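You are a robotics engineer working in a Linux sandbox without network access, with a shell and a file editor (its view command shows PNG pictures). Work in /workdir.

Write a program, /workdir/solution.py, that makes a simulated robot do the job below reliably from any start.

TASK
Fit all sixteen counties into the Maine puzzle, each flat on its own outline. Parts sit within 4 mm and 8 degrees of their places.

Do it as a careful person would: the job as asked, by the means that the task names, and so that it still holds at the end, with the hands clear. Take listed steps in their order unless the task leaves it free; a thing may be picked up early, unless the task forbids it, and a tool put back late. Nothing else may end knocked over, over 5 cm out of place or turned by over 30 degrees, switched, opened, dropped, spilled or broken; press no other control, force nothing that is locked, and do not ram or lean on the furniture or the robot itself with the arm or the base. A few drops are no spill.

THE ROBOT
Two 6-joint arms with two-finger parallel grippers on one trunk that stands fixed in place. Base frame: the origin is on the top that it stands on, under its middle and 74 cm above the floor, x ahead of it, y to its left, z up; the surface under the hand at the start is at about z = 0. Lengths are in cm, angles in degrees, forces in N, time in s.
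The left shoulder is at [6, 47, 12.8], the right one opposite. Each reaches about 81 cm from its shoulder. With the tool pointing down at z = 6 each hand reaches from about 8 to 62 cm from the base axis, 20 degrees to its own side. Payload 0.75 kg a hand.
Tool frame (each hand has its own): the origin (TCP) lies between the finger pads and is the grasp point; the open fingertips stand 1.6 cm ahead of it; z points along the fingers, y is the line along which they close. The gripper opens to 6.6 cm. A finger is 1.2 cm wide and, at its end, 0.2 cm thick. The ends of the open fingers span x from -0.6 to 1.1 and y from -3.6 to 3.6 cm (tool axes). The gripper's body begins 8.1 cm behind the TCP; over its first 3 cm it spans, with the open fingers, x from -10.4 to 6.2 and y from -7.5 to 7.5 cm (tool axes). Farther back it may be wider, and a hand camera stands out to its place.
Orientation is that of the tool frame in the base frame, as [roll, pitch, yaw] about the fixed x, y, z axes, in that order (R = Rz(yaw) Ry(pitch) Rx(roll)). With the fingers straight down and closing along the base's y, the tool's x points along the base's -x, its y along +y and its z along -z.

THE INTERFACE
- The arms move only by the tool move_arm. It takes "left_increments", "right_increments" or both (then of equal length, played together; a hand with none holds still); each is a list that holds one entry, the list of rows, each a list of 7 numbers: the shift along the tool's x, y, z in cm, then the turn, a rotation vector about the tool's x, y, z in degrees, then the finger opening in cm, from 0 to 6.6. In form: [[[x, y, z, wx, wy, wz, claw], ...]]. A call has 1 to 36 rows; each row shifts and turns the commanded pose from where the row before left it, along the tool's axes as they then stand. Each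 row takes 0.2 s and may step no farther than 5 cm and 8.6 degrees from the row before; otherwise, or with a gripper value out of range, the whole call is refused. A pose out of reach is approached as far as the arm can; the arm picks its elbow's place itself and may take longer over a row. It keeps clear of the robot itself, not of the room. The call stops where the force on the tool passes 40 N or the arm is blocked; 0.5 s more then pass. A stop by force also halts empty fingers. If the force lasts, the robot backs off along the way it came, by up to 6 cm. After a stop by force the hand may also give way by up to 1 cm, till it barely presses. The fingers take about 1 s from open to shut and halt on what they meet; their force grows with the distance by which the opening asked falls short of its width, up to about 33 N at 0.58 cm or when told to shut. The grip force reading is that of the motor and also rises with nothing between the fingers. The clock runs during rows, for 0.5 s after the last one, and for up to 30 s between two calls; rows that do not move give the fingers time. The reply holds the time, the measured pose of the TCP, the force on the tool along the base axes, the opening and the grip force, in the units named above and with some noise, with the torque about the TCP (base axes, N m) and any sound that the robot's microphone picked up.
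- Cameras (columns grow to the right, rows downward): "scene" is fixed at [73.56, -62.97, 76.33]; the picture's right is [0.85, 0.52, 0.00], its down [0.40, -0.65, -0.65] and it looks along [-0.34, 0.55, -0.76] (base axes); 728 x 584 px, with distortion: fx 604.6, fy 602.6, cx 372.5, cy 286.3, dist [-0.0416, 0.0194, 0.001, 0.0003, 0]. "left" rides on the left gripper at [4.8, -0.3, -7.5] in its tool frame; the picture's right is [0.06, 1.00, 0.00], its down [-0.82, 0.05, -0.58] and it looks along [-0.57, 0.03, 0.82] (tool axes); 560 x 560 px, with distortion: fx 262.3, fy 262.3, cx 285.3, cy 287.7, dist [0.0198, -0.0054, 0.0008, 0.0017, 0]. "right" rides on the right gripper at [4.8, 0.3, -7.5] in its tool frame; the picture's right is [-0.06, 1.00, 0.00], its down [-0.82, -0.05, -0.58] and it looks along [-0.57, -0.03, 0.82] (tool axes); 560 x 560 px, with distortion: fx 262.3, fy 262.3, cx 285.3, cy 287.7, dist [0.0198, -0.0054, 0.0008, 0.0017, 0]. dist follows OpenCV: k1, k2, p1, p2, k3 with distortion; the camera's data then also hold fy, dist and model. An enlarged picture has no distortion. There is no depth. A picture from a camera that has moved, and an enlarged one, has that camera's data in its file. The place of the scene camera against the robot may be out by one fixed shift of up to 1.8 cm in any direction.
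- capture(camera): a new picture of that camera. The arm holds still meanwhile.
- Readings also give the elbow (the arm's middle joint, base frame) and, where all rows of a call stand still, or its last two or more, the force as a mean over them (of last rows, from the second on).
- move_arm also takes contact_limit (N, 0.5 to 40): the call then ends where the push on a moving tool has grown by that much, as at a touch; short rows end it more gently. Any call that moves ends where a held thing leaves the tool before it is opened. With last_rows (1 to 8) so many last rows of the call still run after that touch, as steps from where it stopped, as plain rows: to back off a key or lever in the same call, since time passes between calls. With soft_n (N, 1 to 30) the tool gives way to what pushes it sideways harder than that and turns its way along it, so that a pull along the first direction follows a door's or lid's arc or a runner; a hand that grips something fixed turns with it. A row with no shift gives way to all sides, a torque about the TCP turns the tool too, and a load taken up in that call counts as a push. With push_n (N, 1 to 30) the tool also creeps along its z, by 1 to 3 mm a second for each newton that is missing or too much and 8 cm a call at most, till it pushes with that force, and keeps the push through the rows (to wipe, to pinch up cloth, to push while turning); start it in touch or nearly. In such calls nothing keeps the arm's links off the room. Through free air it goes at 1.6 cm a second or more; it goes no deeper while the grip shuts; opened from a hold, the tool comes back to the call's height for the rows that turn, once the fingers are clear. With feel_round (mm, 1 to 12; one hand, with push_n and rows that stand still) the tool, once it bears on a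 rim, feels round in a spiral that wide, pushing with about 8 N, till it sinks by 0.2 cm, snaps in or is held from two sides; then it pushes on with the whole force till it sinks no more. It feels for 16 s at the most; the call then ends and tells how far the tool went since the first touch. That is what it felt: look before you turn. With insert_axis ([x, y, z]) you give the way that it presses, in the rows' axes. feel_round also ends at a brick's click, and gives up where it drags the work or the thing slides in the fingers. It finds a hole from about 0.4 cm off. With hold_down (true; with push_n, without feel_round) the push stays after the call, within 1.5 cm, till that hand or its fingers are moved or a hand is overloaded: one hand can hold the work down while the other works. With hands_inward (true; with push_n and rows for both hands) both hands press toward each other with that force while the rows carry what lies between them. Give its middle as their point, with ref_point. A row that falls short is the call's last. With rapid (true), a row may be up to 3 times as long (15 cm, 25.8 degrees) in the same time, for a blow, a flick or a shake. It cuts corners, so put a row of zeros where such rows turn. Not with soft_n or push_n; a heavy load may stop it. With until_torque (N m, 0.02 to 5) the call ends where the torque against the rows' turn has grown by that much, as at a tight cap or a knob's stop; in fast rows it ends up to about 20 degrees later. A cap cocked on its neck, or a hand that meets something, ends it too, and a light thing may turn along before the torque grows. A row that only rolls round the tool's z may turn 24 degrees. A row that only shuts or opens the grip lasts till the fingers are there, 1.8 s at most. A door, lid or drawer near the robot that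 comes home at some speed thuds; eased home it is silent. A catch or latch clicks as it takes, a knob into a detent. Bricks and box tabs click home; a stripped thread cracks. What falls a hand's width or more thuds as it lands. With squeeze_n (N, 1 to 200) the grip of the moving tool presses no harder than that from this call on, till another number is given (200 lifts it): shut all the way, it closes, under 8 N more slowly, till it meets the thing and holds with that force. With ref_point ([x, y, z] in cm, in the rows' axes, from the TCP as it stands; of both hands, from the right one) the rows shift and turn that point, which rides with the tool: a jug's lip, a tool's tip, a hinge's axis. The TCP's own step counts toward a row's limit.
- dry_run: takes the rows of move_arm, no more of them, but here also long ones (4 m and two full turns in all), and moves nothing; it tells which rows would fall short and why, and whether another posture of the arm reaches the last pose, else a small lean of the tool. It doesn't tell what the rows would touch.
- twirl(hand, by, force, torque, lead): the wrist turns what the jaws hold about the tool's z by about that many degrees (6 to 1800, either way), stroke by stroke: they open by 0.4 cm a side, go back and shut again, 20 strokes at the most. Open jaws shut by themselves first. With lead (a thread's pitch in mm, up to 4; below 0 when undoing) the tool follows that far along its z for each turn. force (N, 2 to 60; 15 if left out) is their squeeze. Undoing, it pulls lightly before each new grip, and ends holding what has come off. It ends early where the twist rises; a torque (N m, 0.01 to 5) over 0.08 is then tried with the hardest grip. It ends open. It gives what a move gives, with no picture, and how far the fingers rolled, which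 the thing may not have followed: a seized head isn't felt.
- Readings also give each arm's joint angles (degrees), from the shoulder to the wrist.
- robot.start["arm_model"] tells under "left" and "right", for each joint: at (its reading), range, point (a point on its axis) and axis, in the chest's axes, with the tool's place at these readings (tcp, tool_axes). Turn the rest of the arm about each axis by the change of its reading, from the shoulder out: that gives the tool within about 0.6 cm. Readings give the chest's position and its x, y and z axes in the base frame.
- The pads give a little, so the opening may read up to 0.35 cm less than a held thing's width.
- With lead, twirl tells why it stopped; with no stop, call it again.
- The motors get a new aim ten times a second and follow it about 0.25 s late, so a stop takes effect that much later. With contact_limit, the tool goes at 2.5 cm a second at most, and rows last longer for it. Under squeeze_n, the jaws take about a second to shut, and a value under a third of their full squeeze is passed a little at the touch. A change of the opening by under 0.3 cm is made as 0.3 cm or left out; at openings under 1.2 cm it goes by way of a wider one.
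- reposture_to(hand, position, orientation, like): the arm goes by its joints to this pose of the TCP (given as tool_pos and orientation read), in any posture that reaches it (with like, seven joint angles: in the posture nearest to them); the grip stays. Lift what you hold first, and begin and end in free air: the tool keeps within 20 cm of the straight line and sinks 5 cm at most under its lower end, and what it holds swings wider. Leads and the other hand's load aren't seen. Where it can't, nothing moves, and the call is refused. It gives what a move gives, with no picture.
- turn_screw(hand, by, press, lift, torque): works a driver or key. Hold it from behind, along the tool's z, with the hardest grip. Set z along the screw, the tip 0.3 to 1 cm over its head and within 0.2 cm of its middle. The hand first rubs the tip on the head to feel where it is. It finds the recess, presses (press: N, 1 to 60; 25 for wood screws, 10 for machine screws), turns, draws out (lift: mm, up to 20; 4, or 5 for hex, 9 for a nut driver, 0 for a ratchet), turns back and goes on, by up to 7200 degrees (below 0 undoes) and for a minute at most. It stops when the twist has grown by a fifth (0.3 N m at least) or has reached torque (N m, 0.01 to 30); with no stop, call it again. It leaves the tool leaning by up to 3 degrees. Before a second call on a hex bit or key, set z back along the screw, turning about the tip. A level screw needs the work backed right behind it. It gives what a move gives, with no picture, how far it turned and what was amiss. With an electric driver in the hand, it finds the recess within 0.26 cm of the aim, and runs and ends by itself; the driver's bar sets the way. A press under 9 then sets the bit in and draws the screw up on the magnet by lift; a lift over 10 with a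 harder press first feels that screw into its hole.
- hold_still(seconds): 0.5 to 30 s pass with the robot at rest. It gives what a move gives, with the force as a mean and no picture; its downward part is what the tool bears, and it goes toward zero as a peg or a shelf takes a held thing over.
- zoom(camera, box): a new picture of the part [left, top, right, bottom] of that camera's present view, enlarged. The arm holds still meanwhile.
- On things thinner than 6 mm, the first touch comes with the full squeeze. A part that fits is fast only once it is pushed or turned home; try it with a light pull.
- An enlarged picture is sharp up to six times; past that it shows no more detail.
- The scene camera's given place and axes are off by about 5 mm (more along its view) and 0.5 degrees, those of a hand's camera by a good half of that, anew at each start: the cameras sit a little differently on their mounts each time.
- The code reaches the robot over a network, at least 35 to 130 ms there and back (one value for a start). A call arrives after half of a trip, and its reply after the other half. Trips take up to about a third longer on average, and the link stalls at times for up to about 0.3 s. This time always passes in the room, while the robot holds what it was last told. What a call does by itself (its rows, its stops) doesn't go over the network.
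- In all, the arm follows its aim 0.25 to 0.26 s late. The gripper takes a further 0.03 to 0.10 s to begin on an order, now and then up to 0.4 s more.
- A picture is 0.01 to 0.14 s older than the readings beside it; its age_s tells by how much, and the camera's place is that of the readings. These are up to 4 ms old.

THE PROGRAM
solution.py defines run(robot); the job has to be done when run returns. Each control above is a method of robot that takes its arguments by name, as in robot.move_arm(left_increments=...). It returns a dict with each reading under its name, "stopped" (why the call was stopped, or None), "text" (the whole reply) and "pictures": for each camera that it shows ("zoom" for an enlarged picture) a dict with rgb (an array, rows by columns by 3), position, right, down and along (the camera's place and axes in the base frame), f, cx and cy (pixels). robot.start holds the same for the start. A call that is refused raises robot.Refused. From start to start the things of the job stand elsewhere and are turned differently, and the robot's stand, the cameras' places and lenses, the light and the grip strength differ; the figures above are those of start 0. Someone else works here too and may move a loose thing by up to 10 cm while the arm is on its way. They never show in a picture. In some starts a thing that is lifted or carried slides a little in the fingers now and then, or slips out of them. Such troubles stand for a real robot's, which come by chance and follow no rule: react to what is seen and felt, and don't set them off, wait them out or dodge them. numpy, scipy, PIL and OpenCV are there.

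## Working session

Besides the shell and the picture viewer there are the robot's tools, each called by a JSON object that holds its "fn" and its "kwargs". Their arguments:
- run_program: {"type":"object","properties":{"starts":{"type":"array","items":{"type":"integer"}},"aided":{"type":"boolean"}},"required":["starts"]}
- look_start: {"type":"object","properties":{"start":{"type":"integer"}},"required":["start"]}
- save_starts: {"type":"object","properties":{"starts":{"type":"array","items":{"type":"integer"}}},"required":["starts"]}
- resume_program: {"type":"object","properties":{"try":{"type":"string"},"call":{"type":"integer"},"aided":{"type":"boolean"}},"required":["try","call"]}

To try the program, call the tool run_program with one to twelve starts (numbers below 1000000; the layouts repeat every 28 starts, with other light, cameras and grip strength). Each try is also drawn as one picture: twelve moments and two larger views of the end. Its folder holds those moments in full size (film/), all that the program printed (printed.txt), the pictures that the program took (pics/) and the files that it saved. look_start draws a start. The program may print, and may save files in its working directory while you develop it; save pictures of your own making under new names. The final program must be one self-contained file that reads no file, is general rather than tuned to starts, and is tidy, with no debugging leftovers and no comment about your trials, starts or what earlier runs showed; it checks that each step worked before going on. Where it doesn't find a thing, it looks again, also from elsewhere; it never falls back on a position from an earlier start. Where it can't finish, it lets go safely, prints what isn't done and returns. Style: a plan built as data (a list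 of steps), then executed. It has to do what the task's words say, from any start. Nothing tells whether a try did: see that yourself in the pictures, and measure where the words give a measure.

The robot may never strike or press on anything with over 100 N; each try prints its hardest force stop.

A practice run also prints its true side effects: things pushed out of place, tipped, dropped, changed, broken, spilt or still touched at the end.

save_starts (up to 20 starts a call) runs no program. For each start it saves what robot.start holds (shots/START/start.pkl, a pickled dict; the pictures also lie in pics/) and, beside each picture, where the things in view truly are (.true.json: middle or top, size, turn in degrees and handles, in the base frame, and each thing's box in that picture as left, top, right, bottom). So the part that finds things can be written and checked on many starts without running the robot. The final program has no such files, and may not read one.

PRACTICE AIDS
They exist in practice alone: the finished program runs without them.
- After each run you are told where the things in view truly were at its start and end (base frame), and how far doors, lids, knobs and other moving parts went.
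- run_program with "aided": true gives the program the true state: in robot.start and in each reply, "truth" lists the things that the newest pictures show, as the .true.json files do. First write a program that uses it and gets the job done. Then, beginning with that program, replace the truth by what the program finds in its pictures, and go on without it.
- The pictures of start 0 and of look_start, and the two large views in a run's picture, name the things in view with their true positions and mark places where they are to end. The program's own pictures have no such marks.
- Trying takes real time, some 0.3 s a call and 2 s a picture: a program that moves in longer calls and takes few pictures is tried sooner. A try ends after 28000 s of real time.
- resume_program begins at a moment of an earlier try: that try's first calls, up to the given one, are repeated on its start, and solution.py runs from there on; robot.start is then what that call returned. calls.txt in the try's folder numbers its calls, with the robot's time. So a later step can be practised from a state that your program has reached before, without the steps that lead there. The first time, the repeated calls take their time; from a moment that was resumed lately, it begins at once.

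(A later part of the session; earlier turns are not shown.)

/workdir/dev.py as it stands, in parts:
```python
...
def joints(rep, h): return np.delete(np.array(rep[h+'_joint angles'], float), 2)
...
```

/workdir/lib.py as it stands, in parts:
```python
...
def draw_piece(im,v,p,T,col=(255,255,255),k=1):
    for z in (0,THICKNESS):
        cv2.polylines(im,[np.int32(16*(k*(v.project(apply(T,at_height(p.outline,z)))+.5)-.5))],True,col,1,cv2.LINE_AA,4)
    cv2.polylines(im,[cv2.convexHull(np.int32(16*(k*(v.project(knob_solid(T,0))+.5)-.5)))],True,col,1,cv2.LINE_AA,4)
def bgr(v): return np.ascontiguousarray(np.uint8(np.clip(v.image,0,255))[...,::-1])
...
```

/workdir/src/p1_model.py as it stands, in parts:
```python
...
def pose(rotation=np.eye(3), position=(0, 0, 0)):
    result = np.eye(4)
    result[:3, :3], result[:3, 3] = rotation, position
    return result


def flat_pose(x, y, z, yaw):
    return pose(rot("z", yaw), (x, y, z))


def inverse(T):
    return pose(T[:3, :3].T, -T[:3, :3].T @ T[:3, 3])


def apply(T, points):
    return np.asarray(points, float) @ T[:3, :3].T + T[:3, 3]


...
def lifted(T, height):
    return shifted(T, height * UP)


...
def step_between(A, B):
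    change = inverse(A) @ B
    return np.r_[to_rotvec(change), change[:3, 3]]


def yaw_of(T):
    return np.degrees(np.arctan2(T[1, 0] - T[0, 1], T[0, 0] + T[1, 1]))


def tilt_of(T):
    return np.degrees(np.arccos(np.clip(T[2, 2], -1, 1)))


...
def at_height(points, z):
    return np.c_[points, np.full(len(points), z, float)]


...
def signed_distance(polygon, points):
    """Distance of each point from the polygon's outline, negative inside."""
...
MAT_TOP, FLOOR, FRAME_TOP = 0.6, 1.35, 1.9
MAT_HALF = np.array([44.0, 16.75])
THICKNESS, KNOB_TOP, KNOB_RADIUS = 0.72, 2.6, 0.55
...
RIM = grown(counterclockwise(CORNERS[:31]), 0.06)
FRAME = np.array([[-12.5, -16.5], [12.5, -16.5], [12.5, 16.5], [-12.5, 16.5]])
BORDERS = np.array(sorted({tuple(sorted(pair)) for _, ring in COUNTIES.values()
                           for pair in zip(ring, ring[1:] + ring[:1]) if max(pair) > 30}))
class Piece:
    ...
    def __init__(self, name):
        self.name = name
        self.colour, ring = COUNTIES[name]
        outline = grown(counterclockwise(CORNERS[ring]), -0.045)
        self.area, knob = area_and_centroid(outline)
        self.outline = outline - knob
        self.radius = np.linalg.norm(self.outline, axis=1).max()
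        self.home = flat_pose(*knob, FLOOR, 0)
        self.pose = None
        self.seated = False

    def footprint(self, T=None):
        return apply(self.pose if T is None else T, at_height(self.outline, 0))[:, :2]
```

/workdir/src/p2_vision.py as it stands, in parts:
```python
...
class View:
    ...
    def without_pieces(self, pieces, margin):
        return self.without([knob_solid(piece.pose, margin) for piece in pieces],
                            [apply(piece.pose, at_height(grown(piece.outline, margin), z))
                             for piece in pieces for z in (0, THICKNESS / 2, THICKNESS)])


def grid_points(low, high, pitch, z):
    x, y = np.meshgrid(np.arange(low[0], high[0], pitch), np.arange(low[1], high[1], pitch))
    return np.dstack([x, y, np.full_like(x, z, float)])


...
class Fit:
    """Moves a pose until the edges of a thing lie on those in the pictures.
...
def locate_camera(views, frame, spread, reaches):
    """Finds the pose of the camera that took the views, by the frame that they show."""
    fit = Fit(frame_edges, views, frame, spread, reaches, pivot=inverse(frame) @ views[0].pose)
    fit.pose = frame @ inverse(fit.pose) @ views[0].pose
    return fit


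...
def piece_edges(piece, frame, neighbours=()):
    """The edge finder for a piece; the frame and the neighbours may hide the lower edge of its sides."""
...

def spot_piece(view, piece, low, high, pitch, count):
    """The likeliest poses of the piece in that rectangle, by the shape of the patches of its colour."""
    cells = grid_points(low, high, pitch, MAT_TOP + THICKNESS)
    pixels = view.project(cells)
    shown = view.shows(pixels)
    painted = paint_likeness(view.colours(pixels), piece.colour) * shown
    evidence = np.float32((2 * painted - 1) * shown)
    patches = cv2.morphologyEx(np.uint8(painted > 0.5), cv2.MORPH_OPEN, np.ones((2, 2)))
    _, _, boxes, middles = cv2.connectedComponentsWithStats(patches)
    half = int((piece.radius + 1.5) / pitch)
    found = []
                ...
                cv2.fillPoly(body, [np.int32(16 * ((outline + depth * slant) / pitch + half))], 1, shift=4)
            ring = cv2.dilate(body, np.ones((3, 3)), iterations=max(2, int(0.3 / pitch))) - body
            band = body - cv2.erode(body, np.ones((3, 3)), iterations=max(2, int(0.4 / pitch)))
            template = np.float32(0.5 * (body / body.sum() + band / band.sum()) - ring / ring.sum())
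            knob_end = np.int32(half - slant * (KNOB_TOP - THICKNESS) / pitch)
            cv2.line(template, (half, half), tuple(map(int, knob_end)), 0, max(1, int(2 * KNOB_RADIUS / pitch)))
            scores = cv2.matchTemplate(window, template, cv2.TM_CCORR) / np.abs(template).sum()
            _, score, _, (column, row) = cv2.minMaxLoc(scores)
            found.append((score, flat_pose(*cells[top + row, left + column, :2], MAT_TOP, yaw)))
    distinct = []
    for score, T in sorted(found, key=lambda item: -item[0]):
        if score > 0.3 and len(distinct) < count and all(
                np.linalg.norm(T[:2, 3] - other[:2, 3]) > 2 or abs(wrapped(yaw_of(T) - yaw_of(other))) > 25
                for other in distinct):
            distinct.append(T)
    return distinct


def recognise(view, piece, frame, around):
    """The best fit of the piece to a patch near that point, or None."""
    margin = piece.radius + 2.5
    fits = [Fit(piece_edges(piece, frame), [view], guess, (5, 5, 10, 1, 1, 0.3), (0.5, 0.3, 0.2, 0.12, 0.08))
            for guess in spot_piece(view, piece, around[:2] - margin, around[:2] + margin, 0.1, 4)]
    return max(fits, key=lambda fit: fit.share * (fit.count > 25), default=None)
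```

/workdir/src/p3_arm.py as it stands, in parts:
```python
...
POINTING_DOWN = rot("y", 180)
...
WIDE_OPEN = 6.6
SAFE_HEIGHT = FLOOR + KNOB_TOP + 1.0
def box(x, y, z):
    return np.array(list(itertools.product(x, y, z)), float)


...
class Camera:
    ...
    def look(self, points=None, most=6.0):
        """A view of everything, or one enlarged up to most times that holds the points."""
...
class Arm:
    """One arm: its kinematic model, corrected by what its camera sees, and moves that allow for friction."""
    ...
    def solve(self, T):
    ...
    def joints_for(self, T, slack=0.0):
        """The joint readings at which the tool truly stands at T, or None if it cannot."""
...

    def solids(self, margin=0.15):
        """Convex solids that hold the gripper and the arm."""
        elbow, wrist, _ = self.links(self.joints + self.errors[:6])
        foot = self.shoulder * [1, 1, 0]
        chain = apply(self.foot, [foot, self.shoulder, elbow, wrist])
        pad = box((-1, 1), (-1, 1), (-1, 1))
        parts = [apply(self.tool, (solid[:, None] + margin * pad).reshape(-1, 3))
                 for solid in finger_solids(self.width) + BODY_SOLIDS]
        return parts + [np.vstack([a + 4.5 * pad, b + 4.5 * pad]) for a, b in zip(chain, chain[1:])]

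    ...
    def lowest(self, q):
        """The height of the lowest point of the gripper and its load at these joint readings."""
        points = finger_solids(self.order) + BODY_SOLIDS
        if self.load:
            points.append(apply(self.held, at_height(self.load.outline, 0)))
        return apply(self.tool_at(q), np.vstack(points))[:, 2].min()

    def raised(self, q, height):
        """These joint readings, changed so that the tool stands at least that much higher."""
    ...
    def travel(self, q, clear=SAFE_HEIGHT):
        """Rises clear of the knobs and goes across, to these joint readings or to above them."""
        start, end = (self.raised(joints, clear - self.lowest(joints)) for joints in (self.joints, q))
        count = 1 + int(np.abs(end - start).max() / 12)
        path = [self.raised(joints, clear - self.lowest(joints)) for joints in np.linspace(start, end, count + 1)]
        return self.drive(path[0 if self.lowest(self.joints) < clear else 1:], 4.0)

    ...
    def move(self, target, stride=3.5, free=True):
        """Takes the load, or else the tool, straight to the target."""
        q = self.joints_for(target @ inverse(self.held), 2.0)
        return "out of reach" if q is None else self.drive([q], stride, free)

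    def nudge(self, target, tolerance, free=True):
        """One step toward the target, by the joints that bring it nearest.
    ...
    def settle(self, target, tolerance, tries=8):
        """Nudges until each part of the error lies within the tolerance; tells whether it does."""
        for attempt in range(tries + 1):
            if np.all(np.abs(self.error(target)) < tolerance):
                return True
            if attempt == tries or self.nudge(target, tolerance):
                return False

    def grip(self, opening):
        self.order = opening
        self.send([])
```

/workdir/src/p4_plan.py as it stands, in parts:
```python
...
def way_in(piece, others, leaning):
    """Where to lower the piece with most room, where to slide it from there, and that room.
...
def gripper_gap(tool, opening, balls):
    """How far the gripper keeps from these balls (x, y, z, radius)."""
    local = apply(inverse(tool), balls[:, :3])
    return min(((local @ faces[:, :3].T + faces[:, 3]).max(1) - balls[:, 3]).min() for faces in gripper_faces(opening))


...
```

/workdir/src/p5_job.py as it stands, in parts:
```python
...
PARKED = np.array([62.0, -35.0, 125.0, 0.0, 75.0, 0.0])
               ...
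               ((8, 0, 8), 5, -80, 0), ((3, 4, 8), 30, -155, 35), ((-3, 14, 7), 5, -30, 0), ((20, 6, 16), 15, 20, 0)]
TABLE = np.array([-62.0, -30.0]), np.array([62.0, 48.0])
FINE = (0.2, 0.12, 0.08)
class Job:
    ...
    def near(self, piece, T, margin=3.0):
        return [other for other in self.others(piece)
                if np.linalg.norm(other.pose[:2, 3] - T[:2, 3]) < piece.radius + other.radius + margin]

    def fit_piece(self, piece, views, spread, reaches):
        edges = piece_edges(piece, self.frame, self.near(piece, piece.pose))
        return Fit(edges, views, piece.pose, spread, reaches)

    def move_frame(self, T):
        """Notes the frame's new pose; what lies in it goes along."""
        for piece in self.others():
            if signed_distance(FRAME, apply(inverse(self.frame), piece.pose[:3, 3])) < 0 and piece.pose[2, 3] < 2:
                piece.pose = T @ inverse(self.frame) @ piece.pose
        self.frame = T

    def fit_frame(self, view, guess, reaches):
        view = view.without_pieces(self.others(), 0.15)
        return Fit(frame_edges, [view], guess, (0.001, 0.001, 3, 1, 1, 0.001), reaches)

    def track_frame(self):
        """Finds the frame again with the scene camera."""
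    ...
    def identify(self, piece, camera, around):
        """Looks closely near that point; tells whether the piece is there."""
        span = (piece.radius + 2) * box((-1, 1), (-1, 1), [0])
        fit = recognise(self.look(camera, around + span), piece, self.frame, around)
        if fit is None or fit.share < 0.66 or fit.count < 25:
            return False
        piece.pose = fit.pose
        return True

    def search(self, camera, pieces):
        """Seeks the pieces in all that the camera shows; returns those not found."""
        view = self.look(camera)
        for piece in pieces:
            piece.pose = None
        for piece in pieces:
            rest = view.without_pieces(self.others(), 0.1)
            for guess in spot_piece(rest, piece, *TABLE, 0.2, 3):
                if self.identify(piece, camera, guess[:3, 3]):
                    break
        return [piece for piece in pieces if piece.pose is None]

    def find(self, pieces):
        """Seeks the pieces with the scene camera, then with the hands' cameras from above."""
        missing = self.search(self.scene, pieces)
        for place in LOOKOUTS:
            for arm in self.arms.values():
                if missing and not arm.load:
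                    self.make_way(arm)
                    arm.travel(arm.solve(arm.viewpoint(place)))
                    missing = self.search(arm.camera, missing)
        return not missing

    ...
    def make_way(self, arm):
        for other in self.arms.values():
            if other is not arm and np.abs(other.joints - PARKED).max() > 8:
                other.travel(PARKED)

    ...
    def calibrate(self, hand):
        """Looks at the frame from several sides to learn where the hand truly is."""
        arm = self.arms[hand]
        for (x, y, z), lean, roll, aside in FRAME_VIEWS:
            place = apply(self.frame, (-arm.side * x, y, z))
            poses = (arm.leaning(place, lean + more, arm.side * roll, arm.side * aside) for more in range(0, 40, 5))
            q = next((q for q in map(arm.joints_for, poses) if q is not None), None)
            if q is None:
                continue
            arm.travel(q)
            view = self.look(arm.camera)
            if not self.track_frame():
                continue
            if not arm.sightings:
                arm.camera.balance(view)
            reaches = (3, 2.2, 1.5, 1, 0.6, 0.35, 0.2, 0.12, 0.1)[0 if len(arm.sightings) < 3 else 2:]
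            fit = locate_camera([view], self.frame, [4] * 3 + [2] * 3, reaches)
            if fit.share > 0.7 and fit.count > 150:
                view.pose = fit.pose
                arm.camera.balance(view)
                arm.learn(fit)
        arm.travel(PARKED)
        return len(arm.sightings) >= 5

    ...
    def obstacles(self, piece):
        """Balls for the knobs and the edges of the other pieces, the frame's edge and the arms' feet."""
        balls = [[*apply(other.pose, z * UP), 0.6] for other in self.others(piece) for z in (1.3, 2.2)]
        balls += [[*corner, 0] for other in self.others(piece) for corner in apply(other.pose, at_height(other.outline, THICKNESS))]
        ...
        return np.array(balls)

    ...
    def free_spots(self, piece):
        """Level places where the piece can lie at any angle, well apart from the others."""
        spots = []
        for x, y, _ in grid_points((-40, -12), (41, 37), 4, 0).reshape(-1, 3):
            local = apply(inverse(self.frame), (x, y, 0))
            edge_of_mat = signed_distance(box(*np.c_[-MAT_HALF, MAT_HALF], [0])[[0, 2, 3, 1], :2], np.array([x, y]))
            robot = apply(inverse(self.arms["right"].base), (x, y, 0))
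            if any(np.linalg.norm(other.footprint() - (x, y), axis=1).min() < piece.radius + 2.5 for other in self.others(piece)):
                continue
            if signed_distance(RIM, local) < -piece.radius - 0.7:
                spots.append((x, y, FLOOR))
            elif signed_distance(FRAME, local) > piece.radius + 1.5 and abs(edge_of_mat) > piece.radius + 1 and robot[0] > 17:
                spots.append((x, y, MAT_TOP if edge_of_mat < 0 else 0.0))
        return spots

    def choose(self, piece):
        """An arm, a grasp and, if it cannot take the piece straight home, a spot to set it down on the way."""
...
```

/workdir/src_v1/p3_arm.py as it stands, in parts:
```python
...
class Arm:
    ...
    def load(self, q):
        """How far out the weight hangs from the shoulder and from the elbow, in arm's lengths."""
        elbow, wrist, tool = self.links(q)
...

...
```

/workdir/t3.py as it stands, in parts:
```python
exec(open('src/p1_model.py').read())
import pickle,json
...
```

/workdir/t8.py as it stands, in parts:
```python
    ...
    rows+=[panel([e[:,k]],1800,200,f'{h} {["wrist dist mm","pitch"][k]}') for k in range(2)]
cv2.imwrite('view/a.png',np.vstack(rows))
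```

```bash
cd /workdir && python3 - <<'EOF'
s=open('src/p2_vision.py').read()
s=s.replace('''def spot_piece(view, piece, low, high, pitch, count):
    """The likeliest poses of the piece in that rectangle, by the shape of the patches of its colour."""
    cells = grid_points(low, high, pitch, MAT_TOP + THICKNESS)''','''def spot_piece(view, piece, low, high, z, pitch, count):
    """The likeliest poses of the piece in that rectangle at height z, by the shape of the patches of its colour."""
    cells = grid_points(low, high, pitch, z + THICKNESS)''')
s=s.replace('flat_pose(*cells[top + row, left + column, :2], MAT_TOP, yaw)','flat_pose(*cells[top + row, left + column, :2], z, yaw)')
s=s.replace('around[:2] + margin, 0.1, 4)]','around[:2] + margin, around[2], 0.1, 4)]')
s=s.replace('def recognise(view, piece, frame, around):','def recognise(view, piece, frame, neighbours, around):').replace('fits = [Fit(piece_edges(piece, frame), [view]','edges = piece_edges(piece, frame, neighbours)\n    fits = [Fit(edges, [view]')
open('src/p2_vision.py','w').write(s)
s=open('src/p1_model.py').read()
s=s.replace("BORDERS = np.array(","MAT = FRAME / FRAME[2] * MAT_HALF\nBORDERS = np.array(")
s=s.replace("        self.seated = False\n","")
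open('src/p1_model.py','w').write(s)
s=open('src/p3_arm.py').read()
s=s.replace('''    def solids(self, margin=0.15):''','''    def solids(self, margin=0.1):''')
open('src/p3_arm.py','w').write(s)
s=open('src/p5_job.py').read()
s=s.replace('''        span = (piece.radius + 2) * box((-1, 1), (-1, 1), [0])
        fit = recognise(self.look(camera, around + span), piece, self.frame, around)
''','''        around = np.r_[around[:2], self.ground(around)]
        view = self.look(camera, around + (piece.radius + 2) * box((-1, 1), (-1, 1), [0]))
        fit = recognise(view, piece, self.frame, self.near(piece, pose(position=around)), around)
        note('identify', piece.name, camera.name, fit and (fit.count, round(fit.share, 2), brief(fit.pose)), pic=(view, [(piece, fit.pose)] if fit else []))  #D
''').replace("spot_piece(rest, piece, *TABLE, 0.2, 3)","spot_piece(rest, piece, *TABLE, MAT_TOP, 0.2, 3)")
s=s.replace('''    def fit_piece(self''','''    def ground(self, point):
        """The height on which a piece would lie there."""
        local = apply(inverse(self.frame), point)
        if signed_distance(FRAME, local) < 0:
            return FLOOR if signed_distance(RIM, local) < 0 else FRAME_TOP
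        return MAT_TOP if signed_distance(MAT, point) < 0 else 0.0

    def fit_piece(self''')
s=s.replace("signed_distance(box(*np.c_[-MAT_HALF, MAT_HALF], [0])[[0, 2, 3, 1], :2], np.array([x, y]))","signed_distance(MAT, np.array([x, y]))")
s=s.replace('''        for place in LOOKOUTS:
            for arm in self.arms.values():
                if missing and not arm.load:
                    self.make_way(arm)
                    arm.travel(arm.solve(arm.viewpoint(place)))
                    missing = self.search(arm.camera, missing)
''','''        for lookout in LOOKOUTS:
            for arm in self.arms.values():
                if missing:
                    self.make_way(arm)
                    arm.order = WIDE_OPEN
                    arm.travel(np.array(lookout, float))
                    missing = self.search(arm.camera, missing)
''').replace("TABLE = np","LOOKOUTS = [(25, 0, 80, 0, 85, 0), (48, 10, 68, 0, 85, 0), (0, 5, 75, 0, 85, 0), (55, -25, 105, 0, 100, 90)]\nTABLE = np")
s=s.replace('''            if fit.share > 0.7 and fit.count > 150:
''','''            note('calib', hand, fit.count, round(fit.share, 2), step_between(view.pose, fit.pose))  #D
            if fit.share > 0.7 and fit.count > 150:
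''')
s+='''
    # Handling.

    def resight(self, arm, piece, spread=(3, 3, 5, 0.4, 0.4, 0.3), reaches=(0.4, 0.25) + FINE):
        """Refines the piece's pose with the hand's camera; tells whether it is seen there."""
        view = self.look(arm.camera, apply(piece.pose, (piece.radius + 1) * box((-1, 1), (-1, 1), [0])), 3)
        fit = self.fit_piece(piece, [view], spread, reaches)
        note('resight', piece.name, fit.count, round(fit.share, 2), step_between(piece.pose, fit.pose), 'doubt', fit.doubt, pic=(view, [(piece, fit.pose)]))  #D
        if fit.share < 0.55 or fit.count < 20:
            return False
        piece.pose = fit.pose
        return True

    def pick(self, arm, piece, grasp):
        """Takes the piece by its knob; tells whether it is held."""
        self.make_way(arm)
        balls = self.obstacles(piece)
        arm.order = next((opening for opening in (PICK_OPENING, 2.6, 2.2)
                          if gripper_gap(piece.pose @ grasp, opening, balls) > 0.4), TIGHT_OPENING)
        arm.held = inverse(grasp)
        arm.travel(arm.joints_for(piece.pose @ grasp))
        if not self.identify(piece, arm.camera, piece.pose[:3, 3]):
            return False
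        arm.move(lifted(piece.pose, 1.8))
        arm.settle(lifted(piece.pose, 1.8), (3, 3, 4, 0.2, 0.2, 0.5), 4)
        if not self.resight(arm, piece):
            return False
        arm.move(piece.pose, 0.6)
        arm.settle(piece.pose, (2, 2, 4, 0.17, 0.17, 0.17), 5)
        note('at grasp', arm.error(piece.pose))  #D
        arm.grip(0.0)
        note('width', arm.width)  #D
        if not 0.45 < arm.width < 1.5:
            self.release(arm)
            return False
        arm.load, arm.held = piece, inverse(arm.tool) @ piece.pose
        arm.held[1, 3] = inverse(grasp)[1, 3]
        return True

    def release(self, arm):
        """Opens the fingers a little and rises clear of the knobs."""
        if arm.load:
            arm.load.pose = arm.tool @ arm.held
        arm.load = None
        arm.grip(TIGHT_OPENING)
        arm.drive([arm.raised(arm.joints, SAFE_HEIGHT - arm.lowest(arm.joints))], 1.5)

    def check_load(self, arm):
        """Measures how the piece sits in the hand; tells whether it is still there."""
        piece = arm.load
        piece.pose = arm.tool @ arm.held
        if arm.width < 0.45 or not self.resight(arm, piece, (6, 6, 6, 0.3, 0.3, 0.3), (0.7, 0.4, 0.25) + FINE):
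            return False
        arm.held = inverse(arm.tool) @ piece.pose
        return True

    def set_down(self, arm, spot):
        arm.travel(arm.joints_for(spot @ inverse(arm.held), 3.0))
        if not self.check_load(arm):
            return False
        arm.move(lifted(spot, 0.6))
        arm.settle(lifted(spot, 0.6), (2, 2, 5, 0.3, 0.3, 0.3), 3)
        arm.move(spot, 0.4, free=False)
        return True

    def inspect(self, arm, piece):
        """Measures the piece and those beside it against the frame, with the hand's camera and the scene camera."""
        if arm.load:
            piece.pose = arm.tool @ arm.held
        wide = self.look(self.scene, apply(piece.pose, (piece.radius + 4) * box((-1, 1), (-1, 1), [0])))
        fit = self.fit_frame(wide, self.frame, FINE)
        note('frame', fit.count, round(fit.share, 2), step_between(self.frame, fit.pose)[2:5])  #D
        if fit.share > 0.6 and fit.count > 40:
            self.move_frame(fit.pose)
        close = self.look(arm.camera)
        fit = locate_camera([close.without_pieces(self.others(), 0.25)], self.frame, [0.5] * 6, (0.4, 0.25) + FINE)
        note('camera', fit.count, round(fit.share, 2), step_between(close.pose, fit.pose), 'doubt', fit.doubt)  #D
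        if fit.share < 0.5 or fit.count < 50:
            return False
        if arm.load:
            piece.pose = fit.pose @ inverse(close.pose) @ arm.tool @ arm.held
        close.pose = fit.pose
        for v in (close, wide): f = self.fit_piece(piece, [v], (2, 2, 3, 0.2, 0.2, 0.2), (0.35,) + FINE); note('   single', f.count, round(f.share, 2), step_between(self.frame @ piece.home, f.pose))  #D
        fit = self.fit_piece(piece, [close, wide], (2, 2, 3, 0.2, 0.2, 0.2), (0.35,) + FINE)
        note('piece', fit.count, round(fit.share, 2), 'vs home', step_between(self.frame @ piece.home, fit.pose), 'change', step_between(piece.pose, fit.pose), 'doubt', fit.doubt, pic=(close, [(piece, fit.pose)]))  #D
        note(pic=(wide, [(piece, fit.pose)]))  #D
        if fit.share < 0.5 or fit.count < 20:
            return False
        piece.pose = fit.pose
        if arm.load:
            arm.held = inverse(arm.tool) @ piece.pose
        return True

    def height_over_floor(self, piece):
        """How far the highest point of the piece's underside lies over the floor of the frame."""
        return apply(piece.pose, at_height(piece.outline, 0))[:, 2].max() - FLOOR

    def insert(self, arm, piece, leaning):
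        """Lowers the piece where it has most room and slides it to its place."""
        others = [other.footprint(inverse(self.frame) @ other.pose) for other in self.others(piece)]
        entry, goal, space = way_in(piece, others, leaning)
        note('way in', entry[:2, 3] - piece.home[:2, 3], goal[:2, 3] - piece.home[:2, 3], round(space, 2))  #D
        arm.travel(arm.joints_for(self.frame @ entry @ inverse(arm.held), 3.0))
        if not self.track_frame() or not self.check_load(arm):
            return False
        tilt = np.degrees(0.12 / piece.radius)
        for attempt in range(4):
            arm.move(self.frame @ lifted(entry, 1.15))
            arm.settle(self.frame @ lifted(entry, 1.15), (tilt, tilt, 1.0, 0.15, 0.15, 0.25), 4)
            if not self.inspect(arm, piece):
                return False
            slack = np.clip(0.4 * space, 0.04, 0.12)
            tolerance = (tilt, tilt, np.degrees(0.7 * slack / piece.radius), slack, slack, 0.2)
            arm.settle(self.frame @ lifted(entry, 1.0), tolerance, 10)
            note('hover', arm.error(self.frame @ lifted(entry, 1.0)))  #D
            arm.move(self.frame @ entry, 0.3, free=False)
            note('lowered', arm.error(self.frame @ entry))  #D
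            for _ in range(6):
                if arm.error(self.frame @ entry)[5] > -0.2:
                    break
                arm.nudge(self.frame @ entry, tolerance, free=False)
                note('pressed', arm.error(self.frame @ entry))  #D
            if not self.inspect(arm, piece):
                return False
            if self.height_over_floor(piece) < 0.42:
                break
        else:
            return False
        for _ in range(6):
            error = arm.error(self.frame @ goal)
            note('slide', error)  #D
            if np.abs(error[3:5]).max() < 0.05 and abs(error[2]) < tolerance[2] * 1.5:
                break
            arm.nudge(self.frame @ lifted(goal, 0.05), (tilt, tilt, tolerance[2], 0.05, 0.05, 0.15), free=False)
        return True

    def is_seated(self, piece):
        error = step_between(self.frame @ piece.home, piece.pose)
        return np.linalg.norm(error[3:5]) < 0.32 and abs(error[2]) < 5 and self.height_over_floor(piece) < 0.25

    def fit(self, name, leaning):
        """Brings the piece to its place, wherever it lies."""
        piece = self.pieces[name]
        for attempt in range(6):
            if piece.pose is None and not self.find([piece]):
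                return False
            choice = self.choose(piece)
            if choice is None:
                return False
            arm, grasp, spot, cost = choice
            note('=====', name, attempt, arm.hand, 'lean', round(tilt_of(grasp @ pose(POINTING_DOWN))), 'cost', round(cost, 1), spot is not None and brief(spot))  #D
            if not self.pick(arm, piece, grasp):
                piece.pose = None
                arm.travel(PARKED)
                continue
            done = self.insert(arm, piece, leaning) if spot is None else self.set_down(arm, spot)
            self.release(arm)
            if not done:
                piece.pose = None
                arm.travel(PARKED)
            elif spot is None and self.inspect(arm, piece) and self.is_seated(piece):
                return True
        return False


PLAN = [
    ("park",), ("find_frame",), ("calibrate", "right"), ("calibrate", "left"), ("survey",),
    ("fit", "York", (0.0, -0.12)), ("fit", "Cumberland", (-0.11, -0.07)), ("fit", "Oxford", (-0.07, -0.02)),
    ("fit", "Aroostook", (0.0, 0.07)), ("fit", "Washington", (0.04, -0.06)), ("fit", "Hancock", (0.03, 0.06)),
    ("fit", "Penobscot", (0.05, 0.0)), ("fit", "Piscataquis", (0.05, 0.13)), ("fit", "Somerset", (0.09, 0.15)),
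    ("fit", "Waldo", (0.09, 0.05)), ("fit", "Knox", (0.06, 0.1)), ("fit", "Lincoln", (0.13, 0.0)),
    ("fit", "Sagadahoc", (-0.09, -0.09)), ("fit", "Androscoggin", (-0.1, -0.14)), ("fit", "Kennebec", (0.14, -0.02)),
    ("fit", "Franklin", (0.0, 0.0)),
]
'''
open('src/p5_job.py','w').write(s)
EOF
cat >> lib.py <<'EOF'
_LOG={'f':None,'r':None,'n':0}
def brief(T): return np.r_[T[:3,3],yaw_of(T),tilt_of(T)].round(2)
def note(*a,pic=None):
    if _LOG['f'] is None: return
    tag=''
    if pic:
        v,items=pic; _LOG['n']+=1; tag=f" <{_LOG['n']}>"; im=bgr(v); im[v.hidden>0]=im[v.hidden>0]*.6+[0,0,60]
        for p,T in items: draw_piece(im,v,p,T)
        os.makedirs('dbg',exist_ok=True); cv2.imwrite(f"dbg/{_LOG['n']:03d}.jpg",im)
    if a or tag: print(f"[{_LOG['r'].n}]",*[np.array2string(x,precision=2,max_line_width=200,separator=' ').replace('  ',' ') if isinstance(x,np.ndarray) else x for x in a],tag,file=_LOG['f'],flush=True)
def start_log(r): _LOG.update(f=open('log.txt','w'),r=r,n=0)
EOF
cat > rec.py <<'EOF'
"""Development recorder: logs replies."""
class Rec:
    def __init__(s, robot, note=print):
        s._r = robot; s.start = robot.start; s.Refused = robot.Refused; s.n = 0; s.clock = 0; s.last = None; s.note = note; s.replies = []
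    def __getattr__(s, name):
        f = getattr(s._r, name)
        def call(**k):
            rep = f(**k); s.n += 1; s.last = rep
            if 'clock' in rep: s.clock = rep['clock']
            if rep.get('stopped'): s.note('STOP', name, rep['stopped'])
            return rep
        return call
EOF
cat > solution.py <<'EOF'
import sys; sys.path.insert(0,'/workdir')
from lib import *
import lib
from rec import Rec
def run(robot):
    r=Rec(robot,note); start_log(r); job=Job(r); D=[]
    drive=Arm.drive
    def logged(s,path,stride=3.5,free=True):
        q0=s.joints.copy(); out=drive(s,path,stride,free); D.append((r.n,s.hand,q0,np.array(path),s.aim.copy(),s.joints.copy(),free,bool(s.load),s.bias.copy(),s.usual_bias.copy())); return out
    Arm.drive=logged
    for step,*args in PLAN[:9]:
        ok=getattr(job,step)(*args); note('STEP',step,*args[:1],ok,round(r.clock))
        pickle.dump(D,open('drives.pkl','wb'))
    print('done')
EOF
```

```text
(no output)
```

{"fn": "run_program", "kwargs": {"starts": [12,4]}}

```text
start 12: the program ran to its end; ended at 259 s after 181 calls; force stops 0; side effects: none; picture: runs/018_start12/film.png
truly, at the start (base frame, cm): puzzle frame middle [34.5, 2.0, 1.3], turned 90.0 degrees; aroostook piece middle [42.8, -27.0, 1.9], turned 76.0 degrees; somerset piece middle [38.4, 39.3, 1.9], turned 62.0 degrees; piscataquis piece middle [29.2, -21.6, 1.9], turned 21.0 degrees; penobscot piece middle [35.7, 23.5, 1.9], turned 157.0 degrees; washington piece middle [14.3, -20.8, 1.6], turned -141.0 degrees; oxford piece middle [17.4, 27.1, 1.9], turned -111.0 degrees; franklin piece middle [30.1, -35.8, 1.9], turned 15.0 degrees; hancock piece middle [23.4, 39.2, 1.9], turned 147.0 degrees; kennebec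 piece middle [50.1, -38.8, 1.9], turned -95.0 degrees; waldo piece middle [25.9, 19.8, 1.9], turned -14.0 degrees; cumberland piece middle [39.5, -15.3, 1.9], turned -106.0 degrees; york piece middle [49.7, 30.3, 1.9], turned -145.0 degrees; androscoggin piece middle [36.0, -38.0, 1.9], turned -167.0 degrees; lincoln piece middle [46.5, 24.1, 1.9], turned 83.0 degrees; sagadahoc piece middle [23.7, -38.2, 1.9], turned -171.0 degrees
truly, at the end (base frame, cm): puzzle frame middle [34.5, 2.0, 1.3], turned 90.0 degrees; aroostook piece middle [25.9, 2.4, 2.6], turned 90.0 degrees; somerset piece middle [38.4, 39.3, 1.9], turned 62.0 degrees; piscataquis piece middle [29.2, -21.6, 1.9], turned 21.0 degrees; penobscot piece middle [35.7, 23.5, 1.9], turned 157.0 degrees; washington piece middle [14.3, -20.8, 1.6], turned -141.0 degrees; oxford piece middle [17.4, 27.1, 1.9], turned -111.0 degrees; franklin piece middle [30.1, -35.8, 1.9], turned 15.0 degrees; hancock piece middle [23.4, 39.2, 1.9], turned 147.0 degrees; kennebec piece middle [50.1, -38.8, 1.9], turned -95.0 degrees; waldo piece middle [25.9, 19.8, 1.9], turned -14.0 degrees; cumberland piece middle [45.1, -4.8, 2.6], turned 90.0 degrees; york piece middle [49.7, 30.3, 1.9], turned -145.0 degrees; androscoggin piece middle [36.0, -38.0, 1.9], turned -167.0 degrees; lincoln piece middle [46.5, 24.1, 1.9], turned 83.0 degrees; sagadahoc piece middle [23.7, -38.2, 1.9], turned -171.0 degrees
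done

start 4: the program ran to its end; ended at 350 s after 251 calls; force stops 0; side effects: none; picture: runs/018_start4/film.png
truly, at the start (base frame, cm): puzzle frame middle [49.5, 7.0, 1.3], turned 90.0 degrees; aroostook piece middle [57.8, -22.0, 1.9], turned 76.0 degrees; somerset piece middle [53.4, 44.3, 1.9], turned 62.0 degrees; piscataquis piece middle [38.4, -15.4, 1.9], turned -127.0 degrees; penobscot piece middle [51.1, 27.9, 1.9], turned 114.0 degrees; washington piece middle [40.4, -26.6, 1.9], turned 125.0 degrees; oxford piece middle [42.0, 36.4, 1.9], turned 93.0 degrees; franklin piece middle [52.1, -33.0, 1.9], turned 64.0 degrees; hancock piece middle [36.3, 44.3, 1.9], turned -162.0 degrees; kennebec piece middle [62.2, -33.9, 1.9], turned -164.0 degrees; waldo piece middle [18.9, 42.1, 1.3], turned 39.0 degrees; cumberland piece middle [53.1, -10.8, 1.9], turned 92.0 degrees; york piece middle [64.6, 38.1, 1.9], turned 16.0 degrees; androscoggin piece middle [60.7, -10.4, 1.9], turned 122.0 degrees; lincoln piece middle [65.2, 26.4, 1.9], turned -165.0 degrees; sagadahoc piece middle [43.0, -34.5, 1.9], turned 99.0 degrees
truly, at the end (base frame, cm): puzzle frame middle [49.5, 7.0, 1.3], turned 90.0 degrees; aroostook piece middle [40.9, 7.4, 2.6], turned 90.0 degrees; somerset piece middle [53.4, 44.3, 1.9], turned 62.0 degrees; piscataquis piece middle [38.4, -15.4, 1.9], turned -127.0 degrees; penobscot piece middle [51.1, 27.9, 1.9], turned 114.0 degrees; washington piece middle [40.4, -26.6, 1.9], turned 125.0 degrees; oxford piece middle [54.4, -2.1, 2.6], turned 90.0 degrees; franklin piece middle [52.1, -33.0, 1.9], turned 64.0 degrees; hancock piece middle [36.3, 44.3, 1.9], turned -162.0 degrees; kennebec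 piece middle [62.2, -33.9, 1.9], turned -164.0 degrees; waldo piece middle [18.9, 42.1, 1.3], turned 39.0 degrees; cumberland piece middle [60.0, 0.2, 2.6], turned 90.0 degrees; york piece middle [22.1, 1.7, 1.1], turned -37.0 degrees; androscoggin piece middle [60.7, -10.4, 1.9], turned 122.0 degrees; lincoln piece middle [65.2, 26.4, 1.9], turned -165.0 degrees; sagadahoc piece middle [43.0, -34.5, 1.9], turned 99.0 degrees
done
```

```bash
cd /workdir && cut -c1-200 runs/018_start12/log.txt
```

```text
[2] STEP park True 4 
[8] STEP find_frame True 4 
[11] calib right 520 1.0 [-1.64 0.83 1.64 1.4  0.42 0.83] 
[14] calib right 589 0.99 [-0.32 0.15 0.17 -0.09 -0.07 -0.09] 
[17] calib right 351 1.0 [-0.23 0.08 0.07 0.22 0.04 0.06] 
[21] calib right 450 1.0 [-0.07 -0.16 -0.2  0.06 -0.06 -0.02] 
[24] calib right 518 0.98 [ 0.07 0.03 0.01 -0.04 0.05 -0.01] 
[28] calib right 393 0.98 [ 0.11 0.03 0.02 -0.07 0.  0.02] 
[31] calib right 190 1.0 [ 0.05 0.09 -0.01 -0.02 0.02 -0.01] 
[34] calib right 531 0.99 [-0.04 0.02 0.08 0.  -0.03 0.02] 
[35] STEP calibrate right True 57 
[38] calib left 483 1.0 [ 0.58 1.63 -0.71 -0.15 -0.8 -0.85] 
[41] calib left 558 0.97 [ 0.65 0.15 0.13 -0.2  0.06 0.08] 
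[44] calib left 437 1.0 [ 0.26 0.2  0.05 -0.14 -0.08 0.02] 
[48] calib left 502 1.0 [-0.01 -0.09 -0.1 -0.11 -0.02 0.02] 
[51] calib left 435 0.99 [ 0.03 -0.1 -0.01 0.06 -0.01 -0.01] 
[55] calib left 435 1.0 [-0.04 -0.06 -0.05 0.01 0.01 0. ] 
[58] calib left 168 0.87 [ 0.02 0.27 0.08 -0.09 0.  0.02] 
[61] calib left 435 0.99 [ 0.  0.07 -0.07 0.04 -0.02 -0.05] 
[62] STEP calibrate left True 108 
[64] identify Aroostook scene (510, 0.98, array([-27.35,  -7.71,   0.71, -14.05,   0.06]))  <1>
[65] identify Piscataquis scene (218, 0.71, array([-23.52,   5.77,   0.44, -68.59,   2.12]))  <2>
[66] identify Somerset scene (400, 1.0, array([ 37.  ,  -4.36,   0.56, -28.04,   0.32]))  <3>
[67] identify Penobscot scene (337, 0.97, array([22.14, -1.86,  0.78, 67.23,  0.04]))  <4>
[68] identify Washington scene (233, 0.91, array([-22.5 ,  19.76,   0.53, 129.2 ,   5.61]))  <5>
[69] identify Hancock scene (174, 0.95, array([37.84, 11.11,  0.59, 57.55,  0.29]))  <6>
[70] identify Waldo scene (74, 0.58, array([-17.43,  -5.01,   0.52, 148.07,   4.04]))  <7>
[71] identify Waldo scene (126, 1.0, array([  17.71,    8.77,    0.62, -103.98,    0.14]))  <8>
[72] identify Knox scene (107, 1.0, array([ 41.55, -13.48,   0.68,  36.78,   0.49]))  <9>
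[73] identify Lincoln scene (96, 0.99, array([ 22.03, -12.06,   0.71,  -6.67,   0.65]))  <10>
[74] identify Sagadahoc scene (119, 0.99, array([-40.38,  10.93,   0.61,  98.63,   0.6 ]))  <11>
[75] identify Kennebec scene (71, 0.47, array([ 28.28, -15.08,   0.6 , 146.07,   6.68]))  <12>
[76] identify Kennebec scene (124, 0.83, array([-40.85, -15.75,   0.65, 175.58,   0.32]))  <13>
[77] identify Androscoggin scene (120, 0.99, array([-40.15,  -1.55,   0.66, 102.76,   0.14]))  <14>
[78] identify Cumberland scene (124, 1.0, array([-17.41,  -4.99,   0.67, 164.1 ,   0.2 ]))  <15>
[79] identify York scene (142, 0.96, array([ 28.31, -15.57,   0.71, 125.33,   0.61]))  <16>
[80] identify Oxford scene (248, 0.89, array([ 25.44,  17.07,   0.7 , 158.76,   7.62]))  <17>
[81] identify Franklin scene (190, 0.98, array([-38.41,   4.45,   0.58, -75.69,   0.18]))  <18>
[81] STEP survey True 108 
[81] ===== York 0 left lean 35 cost 2.4 False 
[83] identify York left (33, 0.49, array([ 28.36, -15.46,   0.7 , 124.87,   1.66]))  <19>
[86] identify York scene (143, 0.97, array([ 28.31, -15.58,   0.71, 125.36,   0.64]))  <20>
[86] ===== York 1 left lean 35 cost 2.4 False 
[88] identify York left (30, 0.45, array([ 28.36, -15.43,   0.71, 124.86,   1.86]))  <21>
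[91] identify York scene (143, 0.97, array([ 28.31, -15.58,   0.71, 125.37,   0.64]))  <22>
[91] ===== York 2 left lean 35 cost 2.4 False 
[93] identify York left (37, 0.57, array([ 28.37, -15.46,   0.7 , 124.81,   1.31]))  <23>
[96] identify York scene (144, 0.97, array([ 28.31, -15.58,   0.71, 125.36,   0.64]))  <24>
[96] ===== York 3 left lean 35 cost 2.4 False 
[98] identify York left (30, 0.46, array([ 28.35, -15.45,   0.7 , 124.82,   1.42]))  <25>
[101] identify York scene (143, 0.97, array([ 28.31, -15.58,   0.71, 125.33,   0.6 ]))  <26>
[101] ===== York 4 left lean 35 cost 2.4 False 
[103] identify York left (40, 0.58, array([ 28.35, -15.46,   0.74, 124.79,   0.34]))  <27>
[106] identify York scene (143, 0.97, array([ 28.31, -15.57,   0.71, 125.33,   0.6 ]))  <28>
[106] ===== York 5 left lean 35 cost 2.4 False 
[108] identify York left (34, 0.52, array([ 28.34, -15.46,   0.7 , 124.74,   2.04]))  <29>
[109] STEP fit York False 167 
[109] ===== Cumberland 0 right lean 10 cost 0.9 False 
[111] identify Cumberland right (112, 0.99, array([-17.43,  -4.93,   0.74, 164.31,   1.09]))  <30>
[113] resight Cumberland 114 0.97 [ 2.96 -1.61 -0.54 -0.03 -0.  -0.06] doubt [1.02 0.84 0.36 0.01 0.01 0.03]  <31>
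[114] at grasp [ 0.15 0.26 -0.07 -0.02 0.04 0.08] 
[115] width 0.94 
[115] way in [-0.2  0.18] [-0.1 -0.07] 0.36 
[118] resight Cumberland 40 0.82 [-2.43 1.21 0.05 0.05 -0.09 0.07] doubt [3.05 4.94 0.61 0.07 0.04 0.1 ]  <32>
[121] frame 252 0.85 [ 0.01 0.01 -0.02] 
[122] camera 216 0.94 [ 0.01 -0.06 -0.  0.06 -0.  -0.01] doubt [0.14 0.1 0.05 0.03 0.03 0.02] 
[122]    single 69 0.83 [ 2.62 3.02 -0.07 -0.3  0.25 1.15] 
[122]    single 85 0.71 [ 1.2 -1.31 0.24 -0.28 0.22 1.09] 
[122] piece 136 0.68 vs home [ 1.31 -0.61 0.31 -0.3  0.26 1.07] change [ 0.36 -0.19 0.25 -0.04 0.03 -0.03] doubt [0.5 0.63 0.31 0.01 0.01 0.02]  <33>
[122]  <34>
[122] hover [-1.31 0.61 -0.31 0.1 -0.08 -0.07] 
[123] lowered [ 0.19 0.04 -0.01 0.01 0.02 -0.07] 
[124] frame 219 0.82 [0.01 0.  0. ] 
[125] camera 183 0.93 [ 0.01 -0.02 -0.03 0.05 -0.03 -0.01] doubt [0.14 0.09 0.06 0.02 0.03 0.02] 
[125]    single 74 0.91 [ 1.45 3.86 0.52 -0.29 0.18 0.04] 
[125]    single 74 0.71 [ 0.02 -0.64 -0.03 -0.18 0.13 0.09] 
[125] piece 128 0.63 vs home [ 0.57 -0.17 0.02 -0.22 0.2  0.05] change [ 0.73 -0.11 -0.01 -0.02 0.1 -0.01] doubt [0.52 0.69 0.33 0.01 0.01 0.02]  <35>
[125]  <36>
[125] slide [-0.57 0.17 -0.02 0.12 -0.28 -0.05] 
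[126] slide [ 0.25 0.4 -0.08 0.02 0.01 -0.07] 
[129] frame 241 0.88 [ 0. -0. 0.] 
[130] camera 226 0.95 [ 0.01 0.21 0.05 -0.04 -0.02 -0.09] doubt [0.16 0.1 0.06 0.03 0.04 0.02] 
[130]    single 63 0.79 [-1.05 -2.52 -0.57 0.01 -0.12 0.17] 
[130]    single 100 0.85 [ 1.32 1.29 0.84 -0.08 -0.11 -0.03] 
[130] piece 170 0.84 vs home [-0.23 -0.12 -0.04 -0.08 -0.13 0.01] change [ 0.02 0.27 -0.11 0.05 -0.04 -0.06] doubt [0.3 0.37 0.3 0.01 0.01 0.01]  <37>
[130]  <38>
[130] STEP fit Cumberland True 192 
[130] ===== Oxford 0 left lean 28 cost 1.6 False 
[133] identify Oxford left (81, 0.61, array([ 25.38,  17.16,   0.53, 158.9 ,   2.13]))  <39>
[136] identify Oxford scene (239, 0.86, array([ 25.44,  17.08,   0.7 , 158.75,   7.6 ]))  <40>
[136] ===== Oxford 1 left lean 28 cost 1.6 False 
[138] identify Oxford left (81, 0.59, array([ 25.38,  17.16,   0.56, 158.89,   1.92]))  <41>
[141] identify Oxford scene (249, 0.9, array([ 25.44,  17.07,   0.7 , 158.76,   7.63]))  <42>
[141] ===== Oxford 2 left lean 28 cost 1.6 False 
[143] identify Oxford left (76, 0.57, array([ 25.35,  17.12,   0.56, 158.98,   2.38]))  <43>
[146] identify Oxford scene (246, 0.88, array([ 25.44,  17.08,   0.7 , 158.76,   7.67]))  <44>
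[146] ===== Oxford 3 left lean 28 cost 1.6 False 
[148] identify Oxford left (82, 0.62, array([ 25.39,  17.16,   0.52, 158.97,   2.1 ]))  <45>
[151] identify Oxford scene (248, 0.89, array([ 25.44,  17.08,   0.69, 158.76,   7.65]))  <46>
[151] ===== Oxford 4 left lean 28 cost 1.6 False 
[153] identify Oxford left (85, 0.64, array([ 25.43,  17.17,   0.55, 158.92,   2.32]))  <47>
[156] identify Oxford scene (251, 0.9, array([ 25.44,  17.09,   0.69, 158.75,   7.63]))  <48>
[156] ===== Oxford 5 left lean 28 cost 1.6 False 
[158] identify Oxford left (79, 0.63, array([ 25.4 ,  17.16,   0.51, 159.06,   1.96]))  <49>
[159] STEP fit Oxford False 235 
[159] ===== Aroostook 0 right lean 10 cost 0.6 False 
[161] identify Aroostook right (294, 0.99, array([-27.35,  -7.65,   0.69, -13.99,   0.25]))  <50>
[163] resight Aroostook 270 0.93 [-0.03 0.02 -0.04 0.02 -0.01 0.02] doubt [0.2 0.14 0.06 0.  0.01 0.01]  <51>
[164] at grasp [ 0.25 0.  0.06 -0.08 -0.09 -0.09] 
[165] width 0.93 
[165] way in [-0.1 -1.2] [0.  0.05] 0.22 
[168] resight Aroostook 201 1.0 [-0.23 -0.21 0.1 -0.02 -0.01 -0.04] doubt [0.26 0.15 0.06 0.  0.01 0.01]  <52>
[170] frame 553 0.99 [-0.  0.01 -0.01] 
[171] camera 95 0.98 [ 0.03 0.04 0.08 0.  -0.05 0.05] doubt [0.1 0.11 0.07 0.03 0.02 0.01] 
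[171]    single 201 1.0 [ 0.24 0.07 -0.15 -0.17 -1.17 0.99] 
[171]    single 412 0.89 [ 0.18 0.08 -0.14 -0.17 -1.22 1.04] 
[171] piece 612 0.92 vs home [ 0.2  0.09 -0.14 -0.17 -1.17 1. ] change [ 0.27 -0.03 0.03 -0.  -0.01 0.03] doubt [0.06 0.05 0.04 0.  0.01 0.01]  <53>
[171]  <54>
[171] hover [-0.2 -0.09 0.14 0.07 -0.03 0. ] 
[172] lowered [-0.17 -0.05 -0.02 0.02 -0.01 0.02] 
[173] frame 515 0.99 [ 0.01 -0.  0. ] 
[174] camera 78 0.95 [ 0.03 0.07 0.07 -0.03 -0.03 -0. ] doubt [0.1 0.12 0.07 0.04 0.02 0.01] 
[174]    single 201 1.0 [ 0.14 0.17 -0.08 -0.09 -1.18 0.02] 
[174]    single 412 0.89 [ 0.1 -0.05 0.07 -0.1 -1.25 0.07] 
[174] piece 612 0.92 vs home [ 0.13 0.  0.02 -0.11 -1.18 0.03] change [ 0.06 -0.03 0.04 -0.02 -0.  0.05] doubt [0.06 0.06 0.05 0.  0.01 0.01]  <55>
[174]  <56>
[174] slide [-0.13 -0.  -0.02 0.11 1.23 -0.03] 
[175] slide [-0.68 -1.1 -0.12 0.08 -0.03 -0.01] 
[176] slide [-0.67 -0.79 -0.01 -0.05 -0.03 -0.03] 
[177] slide [-0.58 -1.  -0.02 0.03 0.02 -0.03] 
[180] frame 489 0.99 [ 0.02 -0.  0.01] 
[181] camera 99 1.0 [ 0.02 0.09 0.06 -0.02 -0.01 -0.03] doubt [0.09 0.12 0.1 0.04 0.03 0.02] 
[181]    single 276 0.97 [-0.2  0.15 0.13 -0.01 0.03 0. ] 
[181]    single 330 0.81 [ 0.71 -0.08 0.09 -0.01 -0.08 0.04] 
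[181] piece 607 0.88 vs home [ 0.07 0.05 0.17 -0.01 0.02 0.02] change [-0.51 -0.94 0.15 0.02 -0.02 -0.01] doubt [0.07 0.06 0.05 0.  0.  0. ]  <57>
[181]  <58>
[181] STEP fit Aroostook True 259 
```

```bash
cd /workdir && cat > show.py <<'EOF'
import sys,cv2,numpy as np
d=sys.argv[1]; ids=sys.argv[2].split(','); n=int(sys.argv[3]) if len(sys.argv)>3 else 3; w=int(sys.argv[4]) if len(sys.argv)>4 else 460
ims=[]
for i in ids:
    im=cv2.imread(f'runs/{d}/dbg/{int(i):03d}.jpg'); h=im.shape[0]*w//im.shape[1]; im=cv2.resize(im,(w,h),interpolation=cv2.INTER_AREA); im=np.pad(im,((0,w-h),(0,0),(0,0))); cv2.putText(im,i,(4,16),0,.6,(0,255,255),2); ims.append(im)
ims+=[ims[0]*0]*(-len(ims)%n)
cv2.imwrite('view/a.png',np.vstack([np.hstack(ims[i:i+n]) for i in range(0,len(ims),n)]))
EOF
python3 show.py 018_start12 19,39,32,33,34,53
```

```text
(no output)
```

View /workdir/view/a.png

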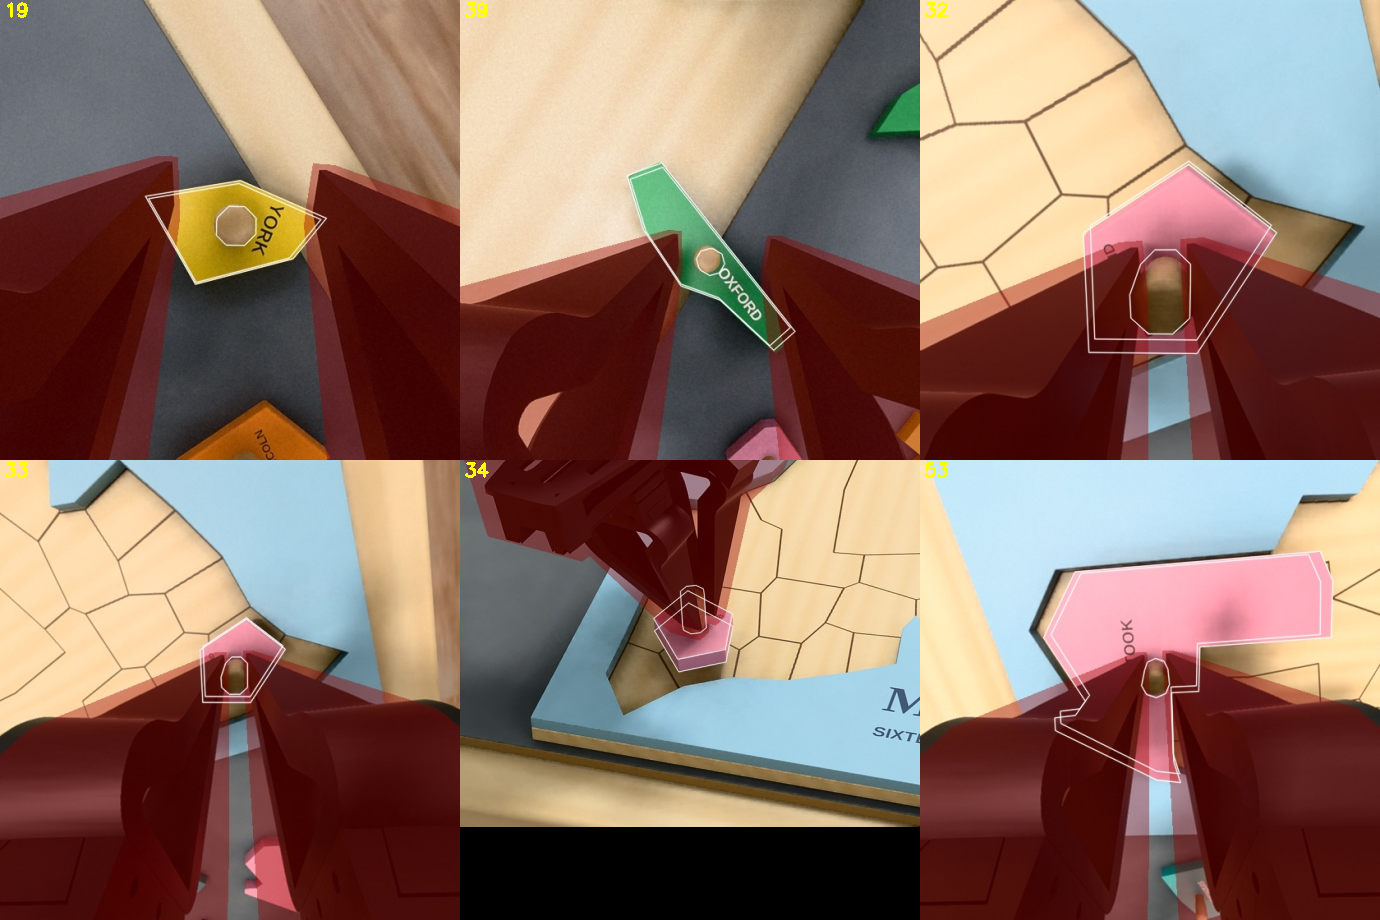

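```bash
cd /workdir && df -h . | tail -1; ls runs/018_start12/pics | head -70 | tail -12; python3 - <<'EOF'
import cv2,glob,numpy as np
fs=sorted(glob.glob('runs/018_start12/pics/*.png')); print(len(fs),[f.split('/')[-1] for f in fs[55:75]])
EOF
```

```text
/dev/vda        252G  3.7G   78G   5% /
053_zoom.json
053_zoom.png
054_zoom.json
054_zoom.png
058_zoom.json
058_zoom.png
059_zoom.json
059_zoom.png
062_zoom.json
062_zoom.png
063_zoom.json
063_zoom.png
112 ['093_zoom.png', '094_zoom.png', '095_zoom.png', '096_zoom.png', '097_zoom.png', '100_zoom.png', '102_zoom.png', '103_zoom.png', '106_zoom.png', '108_zoom.png', '109_zoom.png', '112_zoom.png', '114_zoom.png', '115_zoom.png', '118_zoom.png', '120_zoom.png', '121_zoom.png', '124_zoom.png', '126_zoom.png', '127_zoom.png']
```

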